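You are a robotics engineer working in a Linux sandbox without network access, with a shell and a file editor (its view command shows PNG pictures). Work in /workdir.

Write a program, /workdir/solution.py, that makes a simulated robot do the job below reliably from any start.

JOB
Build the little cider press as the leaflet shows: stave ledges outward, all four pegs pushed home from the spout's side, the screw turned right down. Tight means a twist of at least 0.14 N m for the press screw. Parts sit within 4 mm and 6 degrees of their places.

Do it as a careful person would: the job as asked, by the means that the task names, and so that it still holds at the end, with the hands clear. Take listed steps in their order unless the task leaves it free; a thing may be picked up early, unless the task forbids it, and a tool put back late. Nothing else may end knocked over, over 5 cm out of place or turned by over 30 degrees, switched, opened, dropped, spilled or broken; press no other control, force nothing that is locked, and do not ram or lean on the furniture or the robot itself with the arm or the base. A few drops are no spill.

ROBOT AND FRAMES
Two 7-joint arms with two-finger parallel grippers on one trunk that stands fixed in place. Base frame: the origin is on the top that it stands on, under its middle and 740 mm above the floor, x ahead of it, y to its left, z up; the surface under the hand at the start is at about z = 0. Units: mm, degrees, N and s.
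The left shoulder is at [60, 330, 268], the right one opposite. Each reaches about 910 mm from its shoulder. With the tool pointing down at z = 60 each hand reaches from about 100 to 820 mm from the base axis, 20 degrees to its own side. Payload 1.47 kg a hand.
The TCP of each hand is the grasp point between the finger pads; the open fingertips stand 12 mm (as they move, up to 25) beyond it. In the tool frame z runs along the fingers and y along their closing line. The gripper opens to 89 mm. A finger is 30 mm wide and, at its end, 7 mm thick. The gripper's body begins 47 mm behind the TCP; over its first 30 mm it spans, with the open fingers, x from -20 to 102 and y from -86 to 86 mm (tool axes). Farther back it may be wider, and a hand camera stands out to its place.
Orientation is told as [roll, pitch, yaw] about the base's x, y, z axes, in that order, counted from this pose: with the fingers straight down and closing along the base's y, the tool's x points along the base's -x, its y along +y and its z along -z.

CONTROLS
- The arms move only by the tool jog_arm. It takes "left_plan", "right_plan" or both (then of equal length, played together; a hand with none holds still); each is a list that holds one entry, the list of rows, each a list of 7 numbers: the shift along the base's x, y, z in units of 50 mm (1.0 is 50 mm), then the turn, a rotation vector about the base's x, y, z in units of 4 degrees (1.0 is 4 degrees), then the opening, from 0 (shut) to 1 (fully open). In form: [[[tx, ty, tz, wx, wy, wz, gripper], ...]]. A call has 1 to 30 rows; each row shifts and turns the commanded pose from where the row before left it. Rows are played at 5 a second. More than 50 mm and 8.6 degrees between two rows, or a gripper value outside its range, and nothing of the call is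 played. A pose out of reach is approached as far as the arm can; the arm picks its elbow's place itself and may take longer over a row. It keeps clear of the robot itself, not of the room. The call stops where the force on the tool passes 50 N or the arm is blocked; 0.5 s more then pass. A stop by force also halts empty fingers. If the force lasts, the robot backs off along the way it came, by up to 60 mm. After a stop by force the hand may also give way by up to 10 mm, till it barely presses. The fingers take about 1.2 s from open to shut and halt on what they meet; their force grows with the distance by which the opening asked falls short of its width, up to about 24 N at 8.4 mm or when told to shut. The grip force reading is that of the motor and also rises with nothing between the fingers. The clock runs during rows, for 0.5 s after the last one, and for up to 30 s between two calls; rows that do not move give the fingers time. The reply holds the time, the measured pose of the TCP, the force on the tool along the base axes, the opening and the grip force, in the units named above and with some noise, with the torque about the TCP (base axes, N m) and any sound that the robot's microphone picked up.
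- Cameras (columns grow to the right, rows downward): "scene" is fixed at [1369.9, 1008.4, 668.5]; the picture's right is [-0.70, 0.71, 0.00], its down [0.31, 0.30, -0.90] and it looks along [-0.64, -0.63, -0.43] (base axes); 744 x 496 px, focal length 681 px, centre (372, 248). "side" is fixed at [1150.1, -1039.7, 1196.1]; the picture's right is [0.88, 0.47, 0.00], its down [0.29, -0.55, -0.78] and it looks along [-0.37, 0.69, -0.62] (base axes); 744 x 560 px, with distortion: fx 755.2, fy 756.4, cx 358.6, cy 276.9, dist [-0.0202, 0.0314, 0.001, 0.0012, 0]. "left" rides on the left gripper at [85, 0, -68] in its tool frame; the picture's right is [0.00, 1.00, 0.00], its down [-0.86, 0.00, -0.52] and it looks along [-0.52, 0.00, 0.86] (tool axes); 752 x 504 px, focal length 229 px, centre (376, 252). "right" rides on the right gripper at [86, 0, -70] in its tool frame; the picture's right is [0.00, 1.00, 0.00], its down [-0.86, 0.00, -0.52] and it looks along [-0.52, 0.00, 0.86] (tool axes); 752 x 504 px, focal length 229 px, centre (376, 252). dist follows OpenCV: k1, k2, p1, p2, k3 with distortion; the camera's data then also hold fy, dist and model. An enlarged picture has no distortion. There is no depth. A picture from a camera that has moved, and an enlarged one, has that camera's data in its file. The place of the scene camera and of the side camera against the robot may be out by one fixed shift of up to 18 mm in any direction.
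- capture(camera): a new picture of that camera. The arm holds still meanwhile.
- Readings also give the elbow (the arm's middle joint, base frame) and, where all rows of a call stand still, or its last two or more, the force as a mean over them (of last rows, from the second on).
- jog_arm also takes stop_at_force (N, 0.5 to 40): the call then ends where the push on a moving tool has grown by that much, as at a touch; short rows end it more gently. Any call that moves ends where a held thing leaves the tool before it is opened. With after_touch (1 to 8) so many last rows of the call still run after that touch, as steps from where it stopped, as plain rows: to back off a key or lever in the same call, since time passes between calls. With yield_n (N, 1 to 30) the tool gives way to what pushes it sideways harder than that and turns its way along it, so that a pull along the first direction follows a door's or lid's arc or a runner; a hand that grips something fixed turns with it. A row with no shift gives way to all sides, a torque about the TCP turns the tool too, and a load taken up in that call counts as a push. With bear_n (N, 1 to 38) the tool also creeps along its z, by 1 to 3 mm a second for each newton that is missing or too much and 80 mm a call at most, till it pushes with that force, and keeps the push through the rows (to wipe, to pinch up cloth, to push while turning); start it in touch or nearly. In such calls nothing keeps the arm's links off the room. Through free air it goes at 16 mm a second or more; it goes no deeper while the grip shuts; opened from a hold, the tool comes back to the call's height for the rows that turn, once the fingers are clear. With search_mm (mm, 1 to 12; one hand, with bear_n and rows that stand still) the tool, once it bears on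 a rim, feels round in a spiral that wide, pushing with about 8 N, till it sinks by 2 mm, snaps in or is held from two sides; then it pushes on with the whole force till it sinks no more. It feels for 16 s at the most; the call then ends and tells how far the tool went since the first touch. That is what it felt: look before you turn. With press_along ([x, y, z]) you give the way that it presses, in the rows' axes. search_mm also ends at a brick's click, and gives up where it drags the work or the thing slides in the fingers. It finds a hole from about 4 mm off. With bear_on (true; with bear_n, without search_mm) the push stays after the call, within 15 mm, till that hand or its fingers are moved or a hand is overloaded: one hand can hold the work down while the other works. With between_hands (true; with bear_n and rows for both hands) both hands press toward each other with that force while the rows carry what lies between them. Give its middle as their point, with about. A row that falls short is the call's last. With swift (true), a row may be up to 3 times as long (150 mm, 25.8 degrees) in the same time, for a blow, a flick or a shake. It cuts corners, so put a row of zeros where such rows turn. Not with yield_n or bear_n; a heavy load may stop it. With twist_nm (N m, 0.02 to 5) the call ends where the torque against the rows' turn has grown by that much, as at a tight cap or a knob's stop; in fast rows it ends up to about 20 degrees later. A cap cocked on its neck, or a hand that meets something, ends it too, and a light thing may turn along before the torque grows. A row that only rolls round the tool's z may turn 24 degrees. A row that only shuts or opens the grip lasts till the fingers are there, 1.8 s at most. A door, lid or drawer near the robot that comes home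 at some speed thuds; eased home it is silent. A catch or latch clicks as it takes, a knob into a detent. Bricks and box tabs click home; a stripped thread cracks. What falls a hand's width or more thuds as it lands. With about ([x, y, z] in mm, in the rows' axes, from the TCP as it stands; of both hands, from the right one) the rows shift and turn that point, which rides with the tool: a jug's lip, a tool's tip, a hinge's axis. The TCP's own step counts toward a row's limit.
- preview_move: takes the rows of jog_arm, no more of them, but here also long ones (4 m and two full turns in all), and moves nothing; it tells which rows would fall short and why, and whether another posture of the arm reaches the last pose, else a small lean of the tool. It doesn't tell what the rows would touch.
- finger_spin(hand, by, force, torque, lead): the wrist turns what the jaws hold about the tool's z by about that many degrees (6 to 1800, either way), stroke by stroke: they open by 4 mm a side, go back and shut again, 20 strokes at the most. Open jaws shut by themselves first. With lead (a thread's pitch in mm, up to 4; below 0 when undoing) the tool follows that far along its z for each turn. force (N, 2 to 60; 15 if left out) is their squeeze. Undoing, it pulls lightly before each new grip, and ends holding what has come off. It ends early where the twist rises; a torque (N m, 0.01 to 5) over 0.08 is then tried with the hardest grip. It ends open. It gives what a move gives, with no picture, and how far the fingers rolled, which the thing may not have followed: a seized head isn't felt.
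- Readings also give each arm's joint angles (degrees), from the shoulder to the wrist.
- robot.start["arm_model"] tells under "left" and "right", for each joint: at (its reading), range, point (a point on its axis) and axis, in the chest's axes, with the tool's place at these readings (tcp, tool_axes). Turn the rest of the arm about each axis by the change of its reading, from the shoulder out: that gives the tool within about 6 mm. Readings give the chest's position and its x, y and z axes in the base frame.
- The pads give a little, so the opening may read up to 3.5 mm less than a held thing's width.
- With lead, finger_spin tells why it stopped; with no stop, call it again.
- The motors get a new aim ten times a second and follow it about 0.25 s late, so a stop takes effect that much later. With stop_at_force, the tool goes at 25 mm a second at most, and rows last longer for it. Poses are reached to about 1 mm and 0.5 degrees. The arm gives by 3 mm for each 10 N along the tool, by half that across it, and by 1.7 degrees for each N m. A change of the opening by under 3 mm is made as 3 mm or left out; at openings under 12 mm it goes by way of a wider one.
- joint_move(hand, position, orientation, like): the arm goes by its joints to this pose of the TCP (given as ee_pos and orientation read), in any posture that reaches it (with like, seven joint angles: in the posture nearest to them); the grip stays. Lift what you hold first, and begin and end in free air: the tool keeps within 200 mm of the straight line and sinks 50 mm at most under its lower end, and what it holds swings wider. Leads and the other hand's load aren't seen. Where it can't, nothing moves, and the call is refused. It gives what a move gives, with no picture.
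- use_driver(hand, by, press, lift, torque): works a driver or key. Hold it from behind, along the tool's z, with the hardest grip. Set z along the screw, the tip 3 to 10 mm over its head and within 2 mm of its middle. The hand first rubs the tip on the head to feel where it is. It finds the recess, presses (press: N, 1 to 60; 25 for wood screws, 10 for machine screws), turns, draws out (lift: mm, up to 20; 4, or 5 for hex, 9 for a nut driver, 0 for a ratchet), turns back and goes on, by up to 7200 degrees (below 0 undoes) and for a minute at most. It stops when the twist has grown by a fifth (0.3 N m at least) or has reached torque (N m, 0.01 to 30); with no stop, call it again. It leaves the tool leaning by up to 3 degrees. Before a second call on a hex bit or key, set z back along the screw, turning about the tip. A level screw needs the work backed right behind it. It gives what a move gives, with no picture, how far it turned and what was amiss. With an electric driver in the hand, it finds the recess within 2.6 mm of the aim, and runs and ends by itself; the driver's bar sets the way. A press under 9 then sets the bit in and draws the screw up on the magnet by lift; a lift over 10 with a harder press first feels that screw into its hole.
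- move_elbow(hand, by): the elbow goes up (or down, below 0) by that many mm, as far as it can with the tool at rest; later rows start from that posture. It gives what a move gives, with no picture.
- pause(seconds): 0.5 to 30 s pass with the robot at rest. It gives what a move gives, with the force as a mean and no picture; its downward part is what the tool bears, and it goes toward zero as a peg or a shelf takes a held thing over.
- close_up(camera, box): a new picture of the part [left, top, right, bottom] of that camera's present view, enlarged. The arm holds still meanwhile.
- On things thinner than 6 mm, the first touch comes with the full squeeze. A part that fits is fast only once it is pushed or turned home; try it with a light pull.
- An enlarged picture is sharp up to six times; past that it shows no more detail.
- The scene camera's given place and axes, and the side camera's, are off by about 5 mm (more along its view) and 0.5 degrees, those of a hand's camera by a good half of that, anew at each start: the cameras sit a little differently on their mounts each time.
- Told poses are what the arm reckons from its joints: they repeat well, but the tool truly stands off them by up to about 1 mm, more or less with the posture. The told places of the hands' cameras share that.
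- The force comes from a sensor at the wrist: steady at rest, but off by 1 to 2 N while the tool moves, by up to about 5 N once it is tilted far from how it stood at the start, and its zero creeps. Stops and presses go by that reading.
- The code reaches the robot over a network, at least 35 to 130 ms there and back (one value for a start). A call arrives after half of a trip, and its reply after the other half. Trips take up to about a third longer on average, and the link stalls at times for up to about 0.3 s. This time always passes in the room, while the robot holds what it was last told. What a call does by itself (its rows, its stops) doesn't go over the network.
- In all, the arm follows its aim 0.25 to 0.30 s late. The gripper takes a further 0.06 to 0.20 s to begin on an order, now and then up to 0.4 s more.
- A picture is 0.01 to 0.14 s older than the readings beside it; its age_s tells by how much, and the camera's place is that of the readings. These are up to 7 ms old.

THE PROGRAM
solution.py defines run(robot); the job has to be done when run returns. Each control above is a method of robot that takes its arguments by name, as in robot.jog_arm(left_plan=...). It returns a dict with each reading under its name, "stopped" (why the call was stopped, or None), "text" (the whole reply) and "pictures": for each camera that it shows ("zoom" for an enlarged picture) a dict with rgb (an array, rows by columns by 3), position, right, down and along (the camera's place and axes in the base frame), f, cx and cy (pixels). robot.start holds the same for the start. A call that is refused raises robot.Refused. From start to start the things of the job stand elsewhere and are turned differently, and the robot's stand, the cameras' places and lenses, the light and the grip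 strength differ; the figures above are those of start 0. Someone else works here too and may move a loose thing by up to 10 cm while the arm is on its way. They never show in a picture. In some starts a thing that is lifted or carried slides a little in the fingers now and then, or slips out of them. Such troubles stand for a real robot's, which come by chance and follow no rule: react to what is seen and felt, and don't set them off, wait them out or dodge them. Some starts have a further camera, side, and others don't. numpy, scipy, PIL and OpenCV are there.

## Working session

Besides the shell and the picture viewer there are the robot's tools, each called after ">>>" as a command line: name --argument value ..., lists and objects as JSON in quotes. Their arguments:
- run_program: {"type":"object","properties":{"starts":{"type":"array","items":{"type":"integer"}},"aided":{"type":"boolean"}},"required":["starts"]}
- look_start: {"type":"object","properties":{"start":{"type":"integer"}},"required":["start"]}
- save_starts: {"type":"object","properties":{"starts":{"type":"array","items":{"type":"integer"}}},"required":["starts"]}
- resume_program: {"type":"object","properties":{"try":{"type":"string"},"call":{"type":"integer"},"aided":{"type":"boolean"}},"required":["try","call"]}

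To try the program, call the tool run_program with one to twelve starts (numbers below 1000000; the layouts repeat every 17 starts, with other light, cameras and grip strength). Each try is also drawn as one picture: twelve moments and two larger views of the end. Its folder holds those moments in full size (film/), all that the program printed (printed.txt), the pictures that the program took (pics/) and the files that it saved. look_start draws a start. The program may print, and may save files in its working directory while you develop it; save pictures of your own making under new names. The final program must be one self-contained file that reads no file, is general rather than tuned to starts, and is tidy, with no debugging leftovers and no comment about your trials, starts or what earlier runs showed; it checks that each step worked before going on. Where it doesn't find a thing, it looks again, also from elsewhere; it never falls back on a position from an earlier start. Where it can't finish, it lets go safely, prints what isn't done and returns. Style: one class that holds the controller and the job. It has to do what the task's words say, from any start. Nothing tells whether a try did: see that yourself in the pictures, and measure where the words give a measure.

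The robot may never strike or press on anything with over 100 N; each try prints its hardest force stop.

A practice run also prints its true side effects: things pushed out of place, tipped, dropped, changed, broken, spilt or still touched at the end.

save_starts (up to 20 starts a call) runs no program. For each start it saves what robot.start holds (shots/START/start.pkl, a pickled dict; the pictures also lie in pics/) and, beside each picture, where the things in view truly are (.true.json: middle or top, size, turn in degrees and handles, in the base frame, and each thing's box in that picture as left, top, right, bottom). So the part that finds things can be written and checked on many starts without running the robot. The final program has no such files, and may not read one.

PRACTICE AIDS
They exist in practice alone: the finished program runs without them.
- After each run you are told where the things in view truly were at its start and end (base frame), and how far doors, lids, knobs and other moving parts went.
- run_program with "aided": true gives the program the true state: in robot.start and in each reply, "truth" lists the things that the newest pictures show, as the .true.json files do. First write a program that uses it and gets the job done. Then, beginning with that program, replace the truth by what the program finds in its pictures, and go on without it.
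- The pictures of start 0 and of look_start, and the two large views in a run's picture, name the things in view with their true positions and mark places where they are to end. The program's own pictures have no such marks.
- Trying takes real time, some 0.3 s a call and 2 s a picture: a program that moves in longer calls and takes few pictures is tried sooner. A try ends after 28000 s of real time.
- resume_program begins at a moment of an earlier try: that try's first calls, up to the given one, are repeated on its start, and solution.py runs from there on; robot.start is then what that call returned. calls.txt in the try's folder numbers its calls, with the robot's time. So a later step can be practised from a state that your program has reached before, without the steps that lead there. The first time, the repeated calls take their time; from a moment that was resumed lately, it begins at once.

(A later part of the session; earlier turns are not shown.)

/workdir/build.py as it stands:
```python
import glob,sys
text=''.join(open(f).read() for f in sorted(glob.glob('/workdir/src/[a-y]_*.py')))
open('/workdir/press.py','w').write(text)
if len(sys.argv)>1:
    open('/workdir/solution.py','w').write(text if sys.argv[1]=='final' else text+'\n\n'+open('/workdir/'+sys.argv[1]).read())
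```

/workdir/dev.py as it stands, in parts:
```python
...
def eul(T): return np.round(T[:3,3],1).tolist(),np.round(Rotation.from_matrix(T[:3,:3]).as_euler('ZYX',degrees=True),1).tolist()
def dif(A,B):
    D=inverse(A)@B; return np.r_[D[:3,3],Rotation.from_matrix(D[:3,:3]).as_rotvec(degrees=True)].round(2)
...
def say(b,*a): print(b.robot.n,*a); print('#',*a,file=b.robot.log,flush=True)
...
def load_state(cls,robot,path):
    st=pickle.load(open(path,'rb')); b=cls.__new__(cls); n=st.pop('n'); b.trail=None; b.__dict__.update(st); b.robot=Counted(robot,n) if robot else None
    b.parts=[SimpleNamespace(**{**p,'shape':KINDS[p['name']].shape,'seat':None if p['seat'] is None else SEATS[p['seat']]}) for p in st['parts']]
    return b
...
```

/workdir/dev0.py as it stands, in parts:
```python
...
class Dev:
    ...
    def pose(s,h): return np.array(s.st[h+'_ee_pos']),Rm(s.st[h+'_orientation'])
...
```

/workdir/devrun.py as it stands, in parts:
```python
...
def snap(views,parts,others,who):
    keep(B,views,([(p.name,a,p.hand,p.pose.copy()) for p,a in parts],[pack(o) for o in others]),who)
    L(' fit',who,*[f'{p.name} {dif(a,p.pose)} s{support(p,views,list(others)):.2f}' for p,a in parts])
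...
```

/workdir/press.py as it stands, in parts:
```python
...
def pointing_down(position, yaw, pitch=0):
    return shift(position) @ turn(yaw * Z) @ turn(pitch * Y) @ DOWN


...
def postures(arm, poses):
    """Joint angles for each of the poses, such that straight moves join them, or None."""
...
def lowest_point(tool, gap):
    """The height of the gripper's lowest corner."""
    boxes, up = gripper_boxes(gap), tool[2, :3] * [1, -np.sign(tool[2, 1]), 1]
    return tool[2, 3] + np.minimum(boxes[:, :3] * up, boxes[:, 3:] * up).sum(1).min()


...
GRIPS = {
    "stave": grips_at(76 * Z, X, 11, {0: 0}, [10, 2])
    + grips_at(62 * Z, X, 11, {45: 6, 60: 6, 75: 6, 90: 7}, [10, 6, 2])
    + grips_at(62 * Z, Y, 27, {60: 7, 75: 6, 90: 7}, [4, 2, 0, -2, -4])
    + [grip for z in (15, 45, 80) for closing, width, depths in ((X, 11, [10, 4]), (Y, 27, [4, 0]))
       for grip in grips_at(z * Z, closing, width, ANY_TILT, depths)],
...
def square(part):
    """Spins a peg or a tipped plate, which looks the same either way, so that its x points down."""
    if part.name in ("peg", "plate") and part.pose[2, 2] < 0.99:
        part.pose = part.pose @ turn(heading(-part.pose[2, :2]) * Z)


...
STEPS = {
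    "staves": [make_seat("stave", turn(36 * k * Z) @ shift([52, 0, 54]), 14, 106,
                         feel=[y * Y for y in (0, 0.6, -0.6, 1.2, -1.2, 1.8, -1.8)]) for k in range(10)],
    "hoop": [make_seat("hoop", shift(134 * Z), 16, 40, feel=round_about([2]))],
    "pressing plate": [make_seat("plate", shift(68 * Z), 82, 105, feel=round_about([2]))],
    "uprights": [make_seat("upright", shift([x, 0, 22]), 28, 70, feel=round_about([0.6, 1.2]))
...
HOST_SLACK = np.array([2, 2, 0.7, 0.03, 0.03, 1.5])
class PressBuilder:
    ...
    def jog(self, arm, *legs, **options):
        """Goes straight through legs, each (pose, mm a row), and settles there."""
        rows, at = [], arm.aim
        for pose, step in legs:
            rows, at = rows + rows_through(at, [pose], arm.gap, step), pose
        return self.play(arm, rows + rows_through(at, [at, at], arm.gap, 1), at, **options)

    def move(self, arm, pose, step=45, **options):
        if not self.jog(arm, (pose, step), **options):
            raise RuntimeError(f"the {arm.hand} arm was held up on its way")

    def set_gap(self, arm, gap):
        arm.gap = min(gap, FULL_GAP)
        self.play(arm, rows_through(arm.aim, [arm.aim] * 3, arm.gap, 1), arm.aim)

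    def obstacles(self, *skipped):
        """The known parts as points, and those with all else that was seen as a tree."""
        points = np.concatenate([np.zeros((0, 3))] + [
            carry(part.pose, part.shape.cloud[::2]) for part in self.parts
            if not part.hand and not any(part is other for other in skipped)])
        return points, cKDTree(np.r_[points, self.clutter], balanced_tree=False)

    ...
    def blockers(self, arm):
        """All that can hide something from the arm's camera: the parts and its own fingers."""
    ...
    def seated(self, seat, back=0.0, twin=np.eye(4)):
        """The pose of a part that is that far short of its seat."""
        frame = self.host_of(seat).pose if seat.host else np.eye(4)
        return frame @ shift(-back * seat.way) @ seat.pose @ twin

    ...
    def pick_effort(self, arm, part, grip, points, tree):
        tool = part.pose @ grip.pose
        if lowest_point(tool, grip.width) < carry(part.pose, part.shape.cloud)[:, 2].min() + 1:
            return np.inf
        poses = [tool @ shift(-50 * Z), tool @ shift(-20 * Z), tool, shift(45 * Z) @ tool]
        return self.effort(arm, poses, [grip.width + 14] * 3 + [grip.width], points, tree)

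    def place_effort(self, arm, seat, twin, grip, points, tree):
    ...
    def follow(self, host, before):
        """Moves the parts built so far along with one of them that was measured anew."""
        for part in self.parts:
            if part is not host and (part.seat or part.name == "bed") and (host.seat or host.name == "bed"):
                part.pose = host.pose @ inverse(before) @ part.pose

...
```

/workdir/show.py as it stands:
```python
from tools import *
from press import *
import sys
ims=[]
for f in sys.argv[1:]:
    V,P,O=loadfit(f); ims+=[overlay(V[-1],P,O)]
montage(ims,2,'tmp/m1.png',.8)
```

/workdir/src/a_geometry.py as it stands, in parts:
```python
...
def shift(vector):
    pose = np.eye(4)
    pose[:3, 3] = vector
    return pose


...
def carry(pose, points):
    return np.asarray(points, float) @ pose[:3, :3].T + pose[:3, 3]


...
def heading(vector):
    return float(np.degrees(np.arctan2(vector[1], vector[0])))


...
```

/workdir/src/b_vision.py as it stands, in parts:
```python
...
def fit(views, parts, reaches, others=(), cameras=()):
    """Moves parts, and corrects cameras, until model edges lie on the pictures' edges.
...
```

```bash
cd /workdir && ./lg 018 376 404 190; ls runs/018_start68 | head -40
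```

```text
377 l 642.4 [451.8,305.1,269.8] [0.1,-0.3,100.5] F [-0.71,-0.42,-0.61] T [0.06,-0.07,0.02] g 30.4 ['stops so far: 1,the hardest at 50 N']
378 joint l 644.3 [580.7,552.9,269.8] [0.0,-10.5,179.3] F [0.2,-0.7,-0.8] T [0.1,0.05,-0.01] g 30.4 ['stops so far: 1,the hardest at 50 N']
379 l 646.9 [581.2,552.3,125.2] [0.0,-10.3,179.1] F [-0.19,-0.44,-0.94] T [0.03,-0.02,0.01] g 30.4 ['stops so far: 1,the hardest at 50 N']
381 l 648.8 [649.9,551.5,86.9] [0.0,-10.2,179.1] F [0.06,-0.64,-0.78] T [0.11,0.0,-0.01] g 30.4 ['stops so far: 1,the hardest at 50 N']
# fit inspect peg [-1.3 0.06 0.01 0.02 0.1 0. ] s0.68
383 l 650.2 [649.3,551.3,83.9] [0.0,-10.3,179.1] F [-0.18,-0.64,-0.87] T [0.07,0.0,0.0] g 30.4 ['stops so far: 1,the hardest at 50 N']
384 l 653.2 [640.7,551.8,39.5] [0.0,-10.3,179.1] F [-0.33,-1.09,-0.77] T [0.15,-0.02,-0.01] g 30.4 ['stops so far: 1,the hardest at 50 N']
385 l 654.8 [641.4,550.8,39.7] [0.0,-10.3,179.1] F [-0.38,-0.9,-0.7] T [0.1,0.01,0.0] g 15.6 ['stops so far: 1,the hardest at 50 N']
386 l 658.1 [641.5,551.6,84.7] [0.0,-10.2,179.1] F [-0.06,-0.6,-0.91] T [0.05,0.02,0.0] g 15.6 ['stops so far: 1,the hardest at 50 N']
# put peg left cost 1.3 [14]
387 l 659.6 [641.6,551.7,120.3] [0.0,-10.2,179.1] F [-0.26,-0.88,-0.35] T [0.16,0.07,-0.02] g 15.6 ['stops so far: 1,the hardest at 50 N']
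388 joint l 661.3 [599.8,91.8,120.2] [0.2,-15.0,-169.6] F [-0.2,-1.0,-0.7] T [0.12,0.01,-0.02] g 15.6 ['stops so far: 1,the hardest at 50 N']
389 l 663.2 [600.5,92.5,52.9] [0.1,-14.9,-169.5] F [-0.43,-0.8,-1.09] T [0.09,0.01,-0.01] g 15.6 ['stops so far: 1,the hardest at 50 N']
# fit held peg [ 1.12 -0.22 0.2 -0.12 -0.06 -0.04] s0.66 bed [ 0.46 -0.4 0.98 -0.01 -0. 0.08] s0.55
391 l 664.8 [591.1,91.2,55.6] [0.1,-14.9,-169.5] F [-0.35,-0.89,-0.94] T [0.11,-0.02,-0.01] g 15.6 ['stops so far: 1,the hardest at 50 N']
# fit held peg [ 0.75 -0.01 1.29 -0.03 -0.37 0. ] s0.73 bed [ 0.71 0.45 -0.15 -0.02 -0.01 0.06] s0.55
393 l 666.4 [589.9,91.1,56.2] [0.1,-14.9,-169.5] F [-0.74,-0.8,-0.6] T [0.07,-0.04,0.0] g 15.6 ['stops so far: 1,the hardest at 50 N']
394 l 671.4 [551.2,83.3,56.2] [0.1,-14.9,-169.5] F [-0.07,-0.77,-1.06] T [0.04,0.04,0.01] g 15.6 ['stops so far: 1,the hardest at 50 N']
395 l 673.0 [550.9,83.5,56.1] [0.1,-14.9,-169.5] F [-0.02,-0.65,-0.85] T [0.05,0.04,0.0] g 24.4 ['stops so far: 1,the hardest at 50 N']
396 l 674.8 [563.2,86.0,104.2] [0.1,-14.9,-169.5] F [-0.49,-0.35,-0.53] T [0.05,0.03,0.0] g 24.4 ['stops so far: 1,the hardest at 50 N']
397 joint l 677.0 [593.5,91.7,90.8] [-0.1,-24.9,-169.3] F [-0.3,-0.8,-0.9] T [0.07,0.03,-0.03] g 24.4 ['stops so far: 1,the hardest at 50 N']
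398 l 678.2 [593.5,91.9,90.9] [-0.1,-24.8,-169.2] F [-0.38,-0.71,-1.11] T [0.04,0.03,-0.01] g 24.4 ['stops so far: 1,the hardest at 50 N']
399 l 680.1 [593.5,91.9,90.8] [-0.1,-24.8,-169.2] F [-0.4,-0.72,-1.13] T [0.05,0.05,-0.02] g 0.0 ['stops so far: 1,the hardest at 50 N']
400 l 682.7 [593.0,93.0,50.4] [-0.1,-24.8,-169.2] F [-0.09,-0.61,-0.94] T [0.05,0.07,-0.03] g 0.0 ['stops so far: 1,the hardest at 50 N']
401 l 686.4 [562.4,87.0,50.7] [0.0,-24.6,-169.2] F [0.5,-0.4,-0.6] T [0.02,0.0,0.01] g 0.0 ['stops so far: 1,the hardest at 50 N',"row 16: F
402 l 688.0 [593.5,92.5,90.1] [0.1,-25.6,-169.7] F [-0.53,-0.45,-0.38] T [0.07,0.05,-0.03] g 0.0 ['stops so far: 1,the hardest at 50 N']
# fit sits peg [-0.2 0.3 0.9 0.29 0.16 -0. ] s0.28
# sits False off [-0.2 0.3 -2.69 0.29 0.16 -0. ] missing 3.6
# EXC the peg does not sit in its place
#state 403 ['hoop']
404 l 690.0 [593.3,92.6,179.3] [0.1,-25.6,-169.7] F [-0.74,-0.58,-0.18] T [0.09,0.1,-0.04] g 0.0 ['stops so far: 1,the hardest at 50 N']
calls.txt
film
film.png
fit0341_inspect.pkl
fit0349_held.pkl
fit0351_held.pkl
fit0356_sits.pkl
fit0362_inspect.pkl
fit0369_held.pkl
fit0371_held.pkl
fit0376_sits.pkl
fit0382_inspect.pkl
fit0390_held.pkl
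fit0392_held.pkl
fit0403_sits.pkl
fit0415_scan.pkl
fit0420_inspect.pkl
fit0430_inspect.pkl
fit0439_inspect.pkl
fit0448_inspect.pkl
fit0461_scan.pkl
fit0468_inspect.pkl
fit0476_held.pkl
fit0478_held.pkl
fit0489_sits.pkl
fit0501_scan.pkl
fit0506_inspect.pkl
fit0516_inspect.pkl
fit0526_inspect.pkl
fit0534_held.pkl
fit0537_held.pkl
fit0541_held.pkl
fit0545_held.pkl
fit0549_held.pkl
fit0554_held.pkl
fit0562_held.pkl
fit0564_held.pkl
fit0570_sits.pkl
fit0575_inspect.pkl
fit0583_held.pkl
```

View /workdir/start0/pics/000_scene.png

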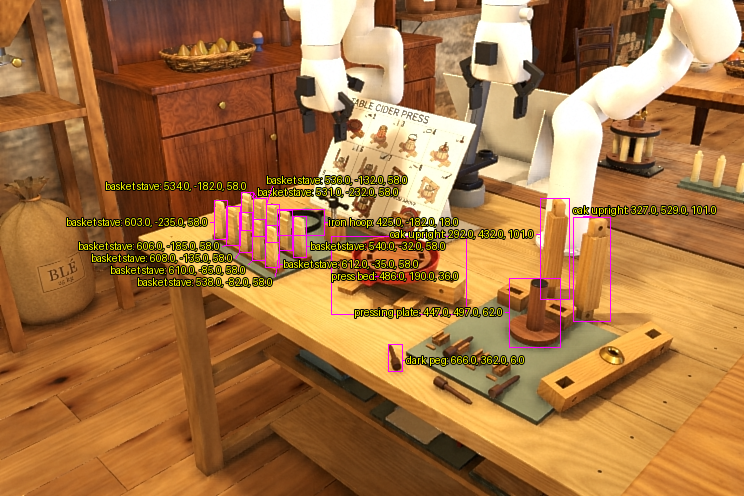

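```bash
cd /workdir && ls runs; for r in runs/01[3-8]*; do echo $r; grep -m2 -B2 "hardest" $r/log.txt | cut -c1-260 | head -4; done
```

```text
002_start16
003_start16
004_start16
005_start16
006_start16
007_start16
008_start16
009_start21
009_start30
010_start34
010_start35
010_start36
010_start37
010_start38
010_start39
010_start40
010_start41
010_start42
011_start43
011_start44
011_start45
011_start46
011_start47
011_start48
011_start49
011_start50
012_start37
013_start51
014_start68
015_start68
016_start68
017_start68
018_start68
runs/013_start51
runs/014_start68
runs/015_start68
runs/016_start68
runs/017_start68
   e [ 0.62 -0.4  -0.02] [ 0.1 -0.1  0.2] d [ 70.2 -26.7 -24.7]
#  fit inspect upright [ 0.03  0.1  -1.07  0.09  0.04 -0.27] s0.65
342 jog_a l 587.1 [336.1, 528.9, 160.0] [-69.1, 1.2, 158.8] F [-0.5, -3.0, 4.5] T [-0.14, 0.13, 0.11] g 74.4 ['stops so far: 1, the hardest at 61 N', 'stopped in row 11 (left hand): the force on the tool passed its limit at 61 N (the readings are from after th
runs/018_start68
#state 336 ['hoop']
# inspect upright ([326.6, 529.3, 2.2], [159.1, 0.2, -0.2]) left grip ([0.0, 0.0, 180.8], [180.0, 0.0, 180.0]) 30
337 joint l 573.6 [255.0, 555.9, 258.1] [-0.2, 0.2, 159.3] F [0.7, -0.5, -1.0] T [0.07, 0.12, 0.02] g 38.4 ['stops so far: 1, the hardest at 50 N']
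338 jog_a l 575.0 [255.7, 556.4, 257.3] [-0.2, 0.3, 158.9] F [0.11, -1.04, -0.66] T [0.19, 0.04, 0.02] g 43.6 ['stops so far: 1, the hardest at 50 N']grep: runs/015_start68/log.txt: No such file or directory
```

```bash
cd /workdir && grep -l "passed its limit" runs/01[3-8]*/log.txt; grep -h -B3 -m1 "passed its limit" runs/016*/log.txt runs/014*/log.txt | cut -c1-300 | head -10; grep -c . runs/017*/calls.txt; grep -i -n "stop\|force" runs/017*/calls.txt | head -8 | cut -c1-200; tail -3 runs/017*/calls.txt | cut -c1-200
```

```text
runs/017_start68/log.txt
342
340 582.7 s jog_arm
341 582.7 s close_up
342 587.1 s jog_arm
```

```bash
cd /workdir && cat > devx.py <<'EOF'
class Dev(Dev):
    def push_home(s,peg,seat):
        arm=super().push_home(peg,seat)
        home=s.seated(seat); way=home[:3,2]
        above=arm.aim.copy()
        def view(tag):
            s.set_gap(arm,60)
            look=pointing_down(carry(home,[0,0,-95])*[1,1,0]+ (home[2,3]+95)*Z,heading(way),0)
            look=shift(way*45)@look
            s.move(arm,look,10)
            v=[s.look(arm,carry(home,peg.shape.cloud),25)]
            bed=s.parts[0]; P=[(peg,peg.pose),(bed,bed.pose)]; b=bed.pose
            fit(v,[(peg,[1,1,3,1,1,0]),(bed,HOST_SLACK)],(2,1.5,1,.7,.5,.4,.3),s.blockers(arm)); s.follow(bed,b)
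            snap(v,P,s.blockers(arm),tag); say(s,tag,'off',dif(s.seated(seat),peg.pose))
            s.move(arm,above,10); s.set_gap(arm,0)
        view('a')
        for F in (7,12):
            before=shift(-40*Z)@above
            s.move(arm,before,5)
            s.jog(arm,(shift(27*way)@before,3),(shift(39*way)@before,0.5),stop_at_force=F)
            s.jog(arm,(shift(-10*way)@arm.aim,10),(above,30))
            view('b')
        raise SystemError
EOF
echo '{"state":"/workdir/runs/018_start68/state376.pkl"}' > cfg.json; ./p build.py dev.py
```

```text
(no output)
```

>>> resume_program --try "018_start68" --call 376

```text
start 68: the program ran to its end; ended at 801 s after 89 calls; force stops 0; side effects: none; picture: runs/019_start68/film.png
truly, at the start (base frame, mm): press bed middle [485.0, 190.0, 36.0], turned 101.0 degrees; basket stave middle [603.0, -235.0, 58.0], turned -2.0 degrees; basket stave middle [606.0, -185.0, 58.0], turned -2.0 degrees; basket stave middle [608.0, -135.0, 58.0], turned -2.0 degrees; basket stave middle [610.0, -85.0, 58.0], turned -2.0 degrees; basket stave middle [612.0, -35.0, 58.0], turned -2.0 degrees; basket stave middle [532.0, -232.0, 58.0], turned -2.0 degrees; basket stave middle [534.0, -182.0, 58.0], turned -2.0 degrees; basket stave middle [536.0, -132.0, 58.0], turned -2.0 degrees; basket stave middle [538.0, -82.0, 58.0], turned -2.0 degrees; basket stave middle [540.0, -32.0, 58.0], turned -2.0 degrees; iron hoop middle [426.0, -182.0, 18.0], turned 88.0 degrees; pressing plate middle [447.0, 497.0, 62.0], turned -97.0 degrees; oak upright middle [292.0, 432.0, 101.0], turned 50.0 degrees; oak upright middle [327.0, 529.0, 101.0], turned 159.0 degrees; dark peg middle [666.0, 362.0, 6.0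], turned -127.0 degrees
truly, at the end (base frame, mm): press bed middle [484.0, 190.0, 36.0], turned 100.0 degrees; basket stave middle [422.0, 196.0, 102.0], turned 172.0 degrees; basket stave middle [450.0, 142.0, 102.0], turned -116.0 degrees; basket stave middle [427.0, 164.0, 102.0], turned -152.0 degrees; basket stave middle [518.0, 212.0, 102.0], turned 28.0 degrees; basket stave middle [524.0, 181.0, 102.0], turned -8.0 degrees; basket stave middle [510.0, 152.0, 102.0], turned -44.0 degrees; basket stave middle [481.0, 137.0, 102.0], turned -80.0 degrees; basket stave middle [464.0, 239.0, 102.0], turned 100.0 degrees; basket stave middle [495.0, 235.0, 102.0], turned 64.0 degrees; basket stave middle [436.0, 224.0, 102.0], turned 136.0 degrees; iron hoop middle [474.0, 189.0, 142.0], turned 100.0 degrees; pressing plate middle [473.0, 188.0, 120.0], turned -68.0 degrees; oak upright middle [453.0, 304.0, 123.0], turned 100.0 degrees; oak upright middle [493.0, 72.0, 123.0], turned 100.0 degrees; dark peg middle [666.0, 362.0, 6.0], turned -127.0 degrees
386 Setback: the peg slipped out of the left hand.
398 survey_again [641. 551.  84.] new [('peg', ([648.0, 551.8, 15.4], [120.2, 87.7, -58.2]), np.float64(0.69))] missing {} 9
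398 aside peg
446 a off [ 0.12  0.46 -1.37 -0.03  0.19 -0.  ]
454 b off [ 0.23  0.19 -1.32 -0.18  0.33 -0.  ]
463 b off [ 0.23 -0.37 -3.1  -1.05  0.35 -0.  ]
465 Traceback (most recent call last):
  File "<string>", line 21, in put
  File "solution.py", line 1445, in put
    arm = self.push_home(part, seat)
  File "<string>", line 23, in push_home
SystemError
placed 14 real 96
```

```bash
cd /workdir && ./lg 019 383 465 175 | grep -v "^[0-9]* joint" | head -90; ./p show.py '019*/fit0446*' '019*/fit0454*' '019*/fit0463*' '019*/fit0398*'
```

```text
383 l 649.8 [648.7,551.7,83.7] [0.0,-10.2,179.2] F [-0.17,-0.51,-0.87] T [0.05,0.01,0.01] g 30.4 
384 l 652.8 [640.9,550.7,39.9] [0.0,-10.2,179.2] F [-0.27,-0.71,-1.08] T [0.06,-0.02,0.01] g 30.4 
385 l 654.6 [640.9,550.7,40.0] [0.0,-10.2,179.2] F [-0.3,-0.69,-1.02] T [0.07,0.02,0.0] g 15.6 
386 l 657.2 [641.4,551.1,83.6] [0.0,-10.1,179.2] F [-0.6,-0.3,-1.0] T [0.02,-0.04,0.01] g 0.0 ['row 11: the held thing left the tool; the commanded pose is now the measured on
# EXC the peg slipped out of the left hand
387 l 659.0 [641.2,551.0,83.2] [0.0,-10.1,179.2] F [-0.06,-0.52,-0.72] T [0.07,0.07,0.0] g 30.0 
#state 387 ['hoop']
389 l 662.1 [513.0,529.0,330.2] [0.0,12.0,180.0] F [-0.69,-0.83,-0.92] T [0.14,-0.13,0.05] g 30.0 
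391 l 663.4 [542.8,528.6,330.0] [0.0,12.0,180.0] F [0.03,-0.43,-0.81] T [0.13,0.0,0.05] g 30.0 
393 l 664.7 [513.3,559.0,329.7] [0.0,12.0,180.0] F [-0.78,-0.53,-0.7] T [0.13,-0.04,0.04] g 30.0 
395 l 666.0 [483.7,528.9,329.4] [0.0,12.0,180.0] F [-0.88,-1.16,-0.84] T [0.12,-0.15,0.05] g 30.0 
397 l 667.3 [513.4,498.5,330.1] [0.0,12.0,179.9] F [-0.2,-0.91,-0.62] T [0.06,-0.06,0.03] g 30.0 
# survey_again [641. 551. 84.] new [('peg',([648.0,551.8,15.4],[120.2,87.7,-58.2]),(0.69))] missing {} 9
#state 398 ['hoop']
# aside peg
# inspect peg ([648.0,551.8,15.4],[178.4,88.8,-0.0]) left grip ([-21.1,-0.0,-9.0],[0.0,90.0,0.0]) 16
400 l 677.8 [584.1,553.6,112.9] [0.2,-0.9,178.6] F [-0.53,-0.78,-0.79] T [0.13,-0.06,0.01] g 30.0 
402 l 679.6 [658.5,551.6,86.5] [0.2,-0.9,178.6] F [-0.1,-0.6,-1.03] T [0.11,-0.03,0.02] g 30.0 
# fit inspect peg [ 0.54 -0.2 0.61 0.05 1.23 0. ] s0.73
404 l 681.1 [656.3,551.3,81.2] [-0.1,-0.2,178.5] F [-0.37,-0.28,-0.83] T [0.05,0.0,0.02] g 30.0 
405 l 683.9 [656.1,551.7,36.0] [-0.1,-0.2,178.5] F [-0.25,-0.41,-0.78] T [0.09,-0.03,0.02] g 30.0 
406 l 685.7 [656.2,551.7,36.0] [-0.1,-0.2,178.5] F [-0.28,-0.48,-0.72] T [0.05,0.01,0.02] g 15.6 
407 l 688.9 [655.9,551.9,81.6] [-0.1,-0.2,178.5] F [-0.42,-0.79,-0.99] T [0.1,-0.04,0.01] g 15.6 
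# put peg left cost 1.5 ([532.2,730.0,8.0],[0.0,90.0,0.0])
408 l 690.3 [656.3,551.7,120.2] [-0.1,-0.2,178.5] F [-0.63,-0.86,-0.39] T [0.08,-0.01,0.02] g 15.6 
410 l 695.9 [523.2,729.9,69.2] [0.0,-0.1,0.1] F [-0.2,-0.45,-1.41] T [0.01,-0.02,0.02] g 15.6 
# fit held peg [ 1.15 -0.05 -0.79 0.02 2.51 -0.01] s0.71
412 l 698.5 [523.0,730.0,35.8] [-0.2,-2.5,0.1] F [-0.21,-0.62,-1.15] T [0.1,0.01,0.04] g 15.6 
# fit held peg [ 0.47 -0.01 0.45 -0.02 -0.15 -0. ] s0.76
414 l 700.0 [522.9,730.1,33.6] [-0.2,-2.5,0.1] F [-0.16,-0.87,-0.94] T [0.1,0.03,0.02] g 15.6 
415 l 702.2 [523.0,730.2,30.2] [-0.2,-2.5,0.0] F [-0.3,-0.7,-0.4] T [0.12,0.02,0.02] g 15.6 ["row 8: F
416 l 703.8 [522.4,730.5,29.9] [-0.2,-2.5,0.1] F [-0.42,-0.7,-0.91] T [0.11,-0.04,0.03] g 24.4 
417 l 705.9 [520.6,730.0,79.6] [-0.2,-2.5,0.1] F [-0.35,-0.72,-0.76] T [0.09,-0.03,0.03] g 24.4 
# fit sits peg [ 0.25 -0.22 0.64 -0.24 -0.32 -0. ] s0.55
# sits True off [ 0.34 -0.16 1.01 -0.23 -0.45 -0.22] missing -0.1
#state 418 ['hoop']
# inspect peg ([533.3,729.8,7.6],[0.2,89.5,0.0]) left grip ([-20.4,-0.0,-14.5],[0.0,75.0,0.0]) 16
420 l 710.0 [571.2,729.8,119.9] [0.0,-15.4,0.1] F [-0.23,-0.56,-1.26] T [0.09,-0.05,0.05] g 29.5 
422 l 711.9 [505.2,729.6,76.1] [0.0,-15.4,0.1] F [-0.65,-0.68,-0.92] T [0.12,-0.09,0.06] g 29.5 
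# fit inspect peg [-1.1 0.07 -1.37 0.22 5.23 -0.01] s0.73
424 l 713.3 [510.8,729.4,74.9] [0.2,-10.5,0.1] F [-0.44,-0.58,-0.75] T [0.07,-0.02,0.04] g 29.5 
425 l 716.3 [519.4,729.7,30.7] [0.2,-10.5,0.1] F [-0.4,-0.59,-0.73] T [0.07,-0.07,0.04] g 29.5 
426 l 718.1 [519.3,729.6,30.7] [0.0,-10.3,0.1] F [-0.45,-0.66,-0.51] T [0.08,-0.05,0.05] g 15.6 
427 l 721.4 [519.5,729.8,76.1] [0.0,-10.3,0.1] F [-0.12,-0.95,-0.75] T [0.16,0.07,0.06] g 15.6 
# put peg left cost 2.4 [14]
428 l 723.0 [519.0,730.0,120.6] [0.0,-10.3,0.1] F [-0.58,-0.8,-0.6] T [0.12,-0.08,0.06] g 15.6 
430 l 727.8 [601.3,92.8,55.7] [0.1,-15.0,-169.3] F [-0.29,-0.92,-1.05] T [0.1,-0.03,0.01] g 15.6 
# fit held peg [ 0.36 -0.07 1.75 0.05 -0.29 -0.01] s0.66 bed [-0.07 -0.83 1.03 -0. 0.01 -0.02] s0.55
432 l 729.4 [593.2,91.0,57.1] [0.1,-15.0,-169.3] F [-0.61,-0.57,-0.71] T [0.08,-0.06,0.01] g 15.6 
# fit held peg [ 0.81 0.02 1.27 0.01 -0.42 0.01] s0.73 bed [ 0.04 0.06 0.01 0. 0.01 -0.02] s0.55
434 l 730.9 [593.2,91.0,57.1] [0.1,-15.0,-169.3] F [-0.68,-0.65,-0.68] T [0.04,-0.06,0.02] g 15.6 
435 l 735.7 [552.9,83.0,56.5] [0.0,-15.0,-169.4] F [-0.69,-0.07,-0.99] T [0.13,-0.02,-0.04] g 15.6 
436 l 737.1 [552.8,82.9,56.5] [-0.2,-14.6,-169.3] F [-0.21,-0.84,-1.0] T [0.16,0.0,-0.01] g 24.4 
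437 l 739.0 [565.1,85.4,104.7] [-0.2,-14.6,-169.3] F [-0.28,-0.96,-0.62] T [0.13,0.0,0.0] g 24.4 
439 l 742.3 [593.7,91.1,90.1] [0.0,-25.0,-169.4] F [0.1,-1.16,-0.66] T [0.11,0.05,-0.03] g 24.4 
440 l 743.9 [593.6,91.0,90.1] [0.0,-25.0,-169.4] F [0.09,-1.18,-0.67] T [0.12,0.08,-0.03] g 0.0 
441 l 746.5 [594.1,90.8,50.1] [0.0,-25.0,-169.4] F [0.15,-1.0,-1.01] T [0.11,0.06,-0.04] g 0.0 
442 l 750.5 [562.8,85.6,51.3] [0.0,-24.9,-169.4] F [1.0,-0.6,-1.1] T [0.08,0.12,-0.03] g 0.0 ["row 17: F
443 l 752.4 [593.7,91.0,90.0] [0.0,-25.0,-169.4] F [-0.39,-0.23,-0.56] T [-0.03,0.08,0.02] g 0.0 
444 l 754.6 [593.6,90.9,89.9] [0.0,-25.0,-169.4] F [-0.11,-0.24,-0.74] T [0.01,0.06,0.01] g 59.5 
445 l 756.6 [567.3,85.3,130.7] [0.1,-0.1,-169.7] F [-0.42,-0.7,-0.78] T [0.13,-0.07,0.03] g 59.5 
# fit a peg [ 0.09 -0.04 1.36 -0.12 0.19 0. ] s0.56 bed [ 0.45 -0.31 0.03 -0. 0. 0.09] s0.66
# a off [ 0.12 0.46 -1.37 -0.03 0.19 -0. ]
447 l 758.8 [593.7,90.9,90.1] [0.2,-25.0,-169.7] F [-0.12,-0.83,-0.58] T [0.06,0.02,-0.01] g 59.5 
448 l 760.8 [593.7,90.9,90.1] [0.2,-25.0,-169.7] F [0.06,-0.6,-0.91] T [0.04,0.03,0.0] g 0.0 
449 l 763.4 [594.2,91.0,49.9] [0.2,-25.0,-169.7] F [-0.44,-0.43,-0.82] T [0.01,0.01,0.01] g 0.0 
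450 l 769.5 [562.8,85.4,50.5] [0.2,-24.9,-169.7] F [0.7,-0.9,-0.7] T [0.09,-0.06,-0.01] g 0.0 ["row 28: F
451 l 771.3 [593.6,90.9,89.6] [-0.3,-25.2,-169.5] F [-0.65,-0.58,-0.45] T [0.05,0.03,-0.01] g 0.0 
452 l 773.3 [593.5,90.8,89.4] [-0.3,-25.2,-169.5] F [-0.44,-0.6,-0.78] T [0.04,-0.01,0.0] g 59.5 
453 l 775.4 [566.9,85.6,130.4] [0.1,-0.2,-169.5] F [-0.4,-0.99,-0.57] T [0.13,-0.05,0.03] g 59.5 
# fit b peg [ 0.16 -0.3 0.07 -0.16 0.14 -0. ] s0.55 bed [ 0.03 0.02 -0.06 -0. 0. 0. ] s0.67
# b off [ 0.23 0.19 -1.32 -0.18 0.33 -0. ]
455 l 777.5 [594.1,90.5,90.0] [0.0,-25.3,-169.6] F [-0.37,-0.77,-0.69] T [0.05,0.04,-0.01] g 59.5 
456 l 779.5 [594.0,90.5,90.0] [0.0,-25.3,-169.6] F [-0.16,-0.79,-1.01] T [0.06,0.04,-0.01] g 0.0 
457 l 782.1 [594.1,90.8,50.0] [0.0,-25.3,-169.6] F [-0.43,-0.74,-1.08] T [0.04,-0.03,0.0] g 0.0 
458 l 788.8 [560.7,84.9,51.0] [0.1,-24.7,-169.4] F [7.2,-0.9,-0.8] T [0.04,-0.11,0.03] g 0.0 
459 l 790.6 [559.4,84.6,51.2] [0.1,-24.6,-169.4] F [7.56,-0.96,-0.81] T [0.07,-0.1,0.02] g 0.0 
460 l 792.4 [592.8,90.6,89.7] [0.0,-25.3,-169.6] F [-0.27,-0.6,-0.5] T [0.05,0.04,-0.01] g 0.0 
461 l 794.6 [592.8,90.6,89.7] [0.0,-25.3,-169.6] F [-0.11,-0.72,-0.81] T [0.07,0.09,-0.02] g 60.4 
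462 l 796.6 [566.2,85.3,130.7] [0.1,-0.2,-169.4] F [-0.26,-0.85,-0.69] T [0.15,-0.03,0.03] g 60.4 
# fit b peg [-0.05 -0.1 1.8 0.09 0.02 -0. ] s0.47 bed [-0.03 1.62 0.04 -0. 0. -0.95] s0.66
# b off [ 0.23 -0.37 -3.1 -1.05 0.35 -0. ]
464 l 798.8 [593.3,90.1,89.3] [0.1,-25.3,-169.5] F [-0.58,-0.88,-0.58] T [0.09,0.01,-0.02] g 60.4 
465 l 800.8 [593.3,90.1,89.3] [0.1,-25.3,-169.5] F [-0.43,-1.01,-0.78] T [0.12,0.02,-0.03] g 0.0 
# EXC 
#state 465 end
```

View /workdir/tmp/m1.png

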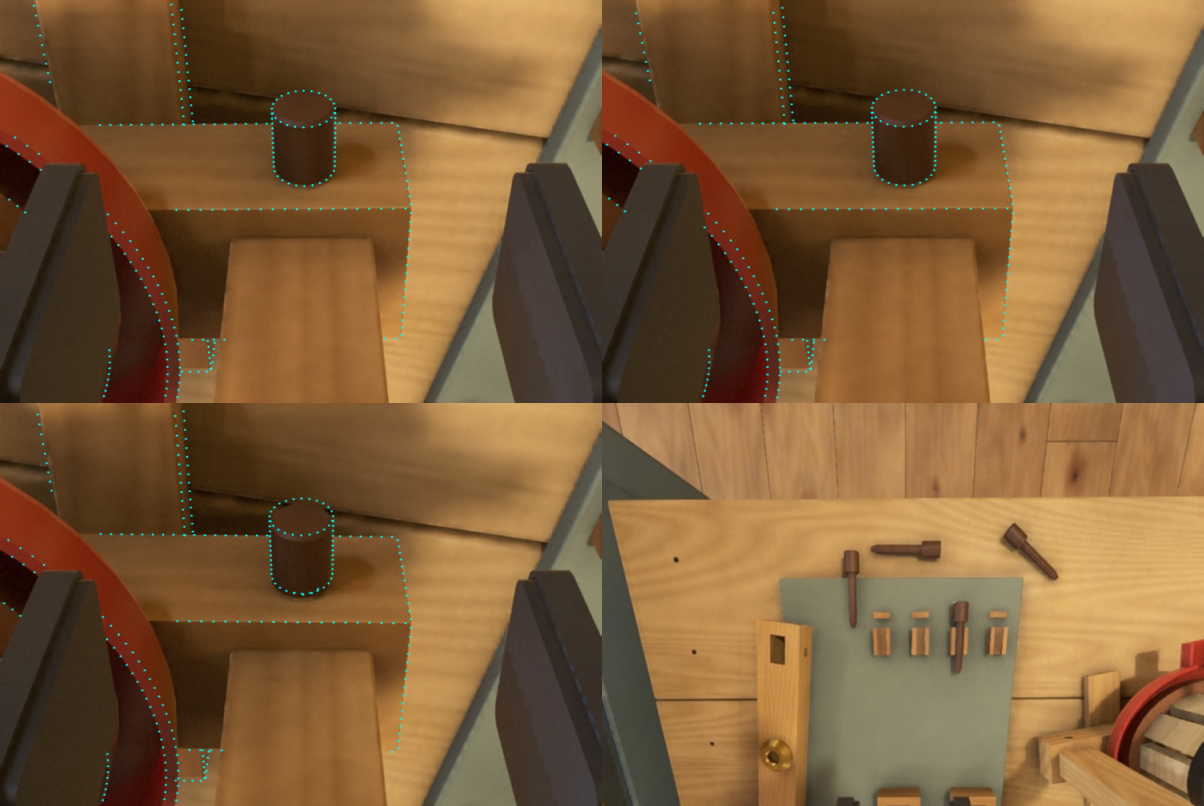

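```bash
cd /workdir && cat > st.py <<'EOF'
"""offline access to saved states"""
import glob,pickle
src=open('/workdir/press.py').read()+open('/workdir/dev.py').read()
exec(src)
def state(pat):
    b=load_state(PressBuilder,None,glob.glob('/workdir/runs/'+pat+'.pkl')[0]); return b
EOF
./p build.py; cat > tmp/t1.py <<'EOF'
from st import *
b=state('019*/state398')
p=b.parts[-1]; square(p); print(eul(p.pose))
pts,tree=b.obstacles(p); arm=b.arms['left']
for g in GRIPS['peg'][:44]:
    tool=p.pose@g.pose
    poses = [tool @ shift(-50 * Z), tool @ shift(-20 * Z), tool, shift(45 * Z) @ tool]
    if tool[2,2]<-.5: print(eul(g.pose),round(g.cost,1),round(b.pick_effort(arm,p,g,pts,tree),1),round(lowest_point(tool,16),1),postures(arm,poses) is not None,[round(b.place_effort(arm,s,np.eye(4),g,pts,tree),1) for s in STEPS['lower pegs']])
EOF
./p tmp/t1.py | head -40
```

```text
Traceback (most recent call last):
  File "/workdir/tmp/t1.py", line 2, in <module>
    b=state('019*/state398')
      ^^^^^
NameError: name 'state' is not defined. Did you mean: 'start'?
```

```bash
cd /workdir && mv st.py ost.py; sed -i 's/from st import/from ost import/' tmp/t1.py; ./p tmp/t1.py | head -40
```

```text
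([648.0, 551.8, 15.4], [178.4, 88.8, -0.0])
([-19.1, -0.0, -9.0], [0.0, 90.0, 0.0]) 0.0 0.8 9.9 True [inf, inf]
([-21.1, -0.0, -9.0], [0.0, 90.0, 0.0]) 0.8 0.2 11.9 True [inf, inf]
([-23.1, -0.0, -9.0], [0.0, 90.0, 0.0]) 1.6 0.0 13.9 True [inf, inf]
([-25.1, -0.0, -9.0], [0.0, 90.0, 0.0]) 2.4 0.0 15.9 True [inf, inf]
([-18.8, -0.0, -12.3], [0.0, 80.0, 0.0]) 0.5 inf 7.4 True [inf, inf]
([-20.8, -0.0, -12.7], [0.0, 80.0, 0.0]) 1.3 1.1 9.3 True [inf, inf]
([-22.7, -0.0, -13.0], [0.0, 80.0, 0.0]) 2.1 0.5 11.3 True [inf, inf]
([-24.7, -0.0, -13.4], [0.0, 80.0, 0.0]) 2.9 0.2 13.3 True [inf, inf]
([-18.4, -0.0, -13.9], [0.0, 75.0, 0.0]) 0.7 inf 6.2 False [np.float64(0.0), np.float64(0.0)]
([-20.4, -0.0, -14.5], [0.0, 75.0, 0.0]) 1.5 inf 8.1 False [np.float64(0.0), np.float64(0.0)]
([-22.3, -0.0, -15.0], [0.0, 75.0, 0.0]) 2.3 inf 10.1 False [np.float64(0.0), np.float64(0.0)]
([-24.2, -0.0, -15.5], [0.0, 75.0, 0.0]) 3.1 inf 12.0 False [np.float64(0.0), np.float64(0.0)]
([-17.9, -0.0, -15.5], [0.0, 70.0, 0.0]) 1.0 inf 5.1 False [np.float64(0.0), np.float64(0.0)]
([-19.8, -0.0, -16.2], [0.0, 70.0, 0.0]) 1.8 inf 7.0 False [np.float64(0.0), np.float64(0.0)]
([-21.7, -0.0, -16.9], [0.0, 70.0, 0.0]) 2.6 inf 8.8 False [np.float64(0.0), np.float64(0.0)]
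([-23.6, -0.0, -17.6], [0.0, 70.0, 0.0]) 3.4 inf 10.7 False [np.float64(0.0), np.float64(0.0)]
([-16.5, -0.0, -18.5], [0.0, 60.0, 0.0]) 3.0 inf 3.1 False [np.float64(0.7), np.float64(0.0)]
([-18.3, -0.0, -19.5], [0.0, 60.0, 0.0]) 3.8 inf 4.9 False [np.float64(0.8), np.float64(0.0)]
([-20.0, -0.0, -20.5], [0.0, 60.0, 0.0]) 4.6 inf 6.6 False [np.float64(0.9), np.float64(0.0)]
([-21.7, -0.0, -21.5], [0.0, 60.0, 0.0]) 5.4 inf 8.3 False [np.float64(1.0), np.float64(0.0)]
([-19.1, -0.0, -9.0], [180.0, -90.0, 0.0]) 0.0 1.9 9.9 True [inf, inf]
([-21.1, -0.0, -9.0], [180.0, -90.0, 0.0]) 0.8 1.3 11.9 True [inf, inf]
```

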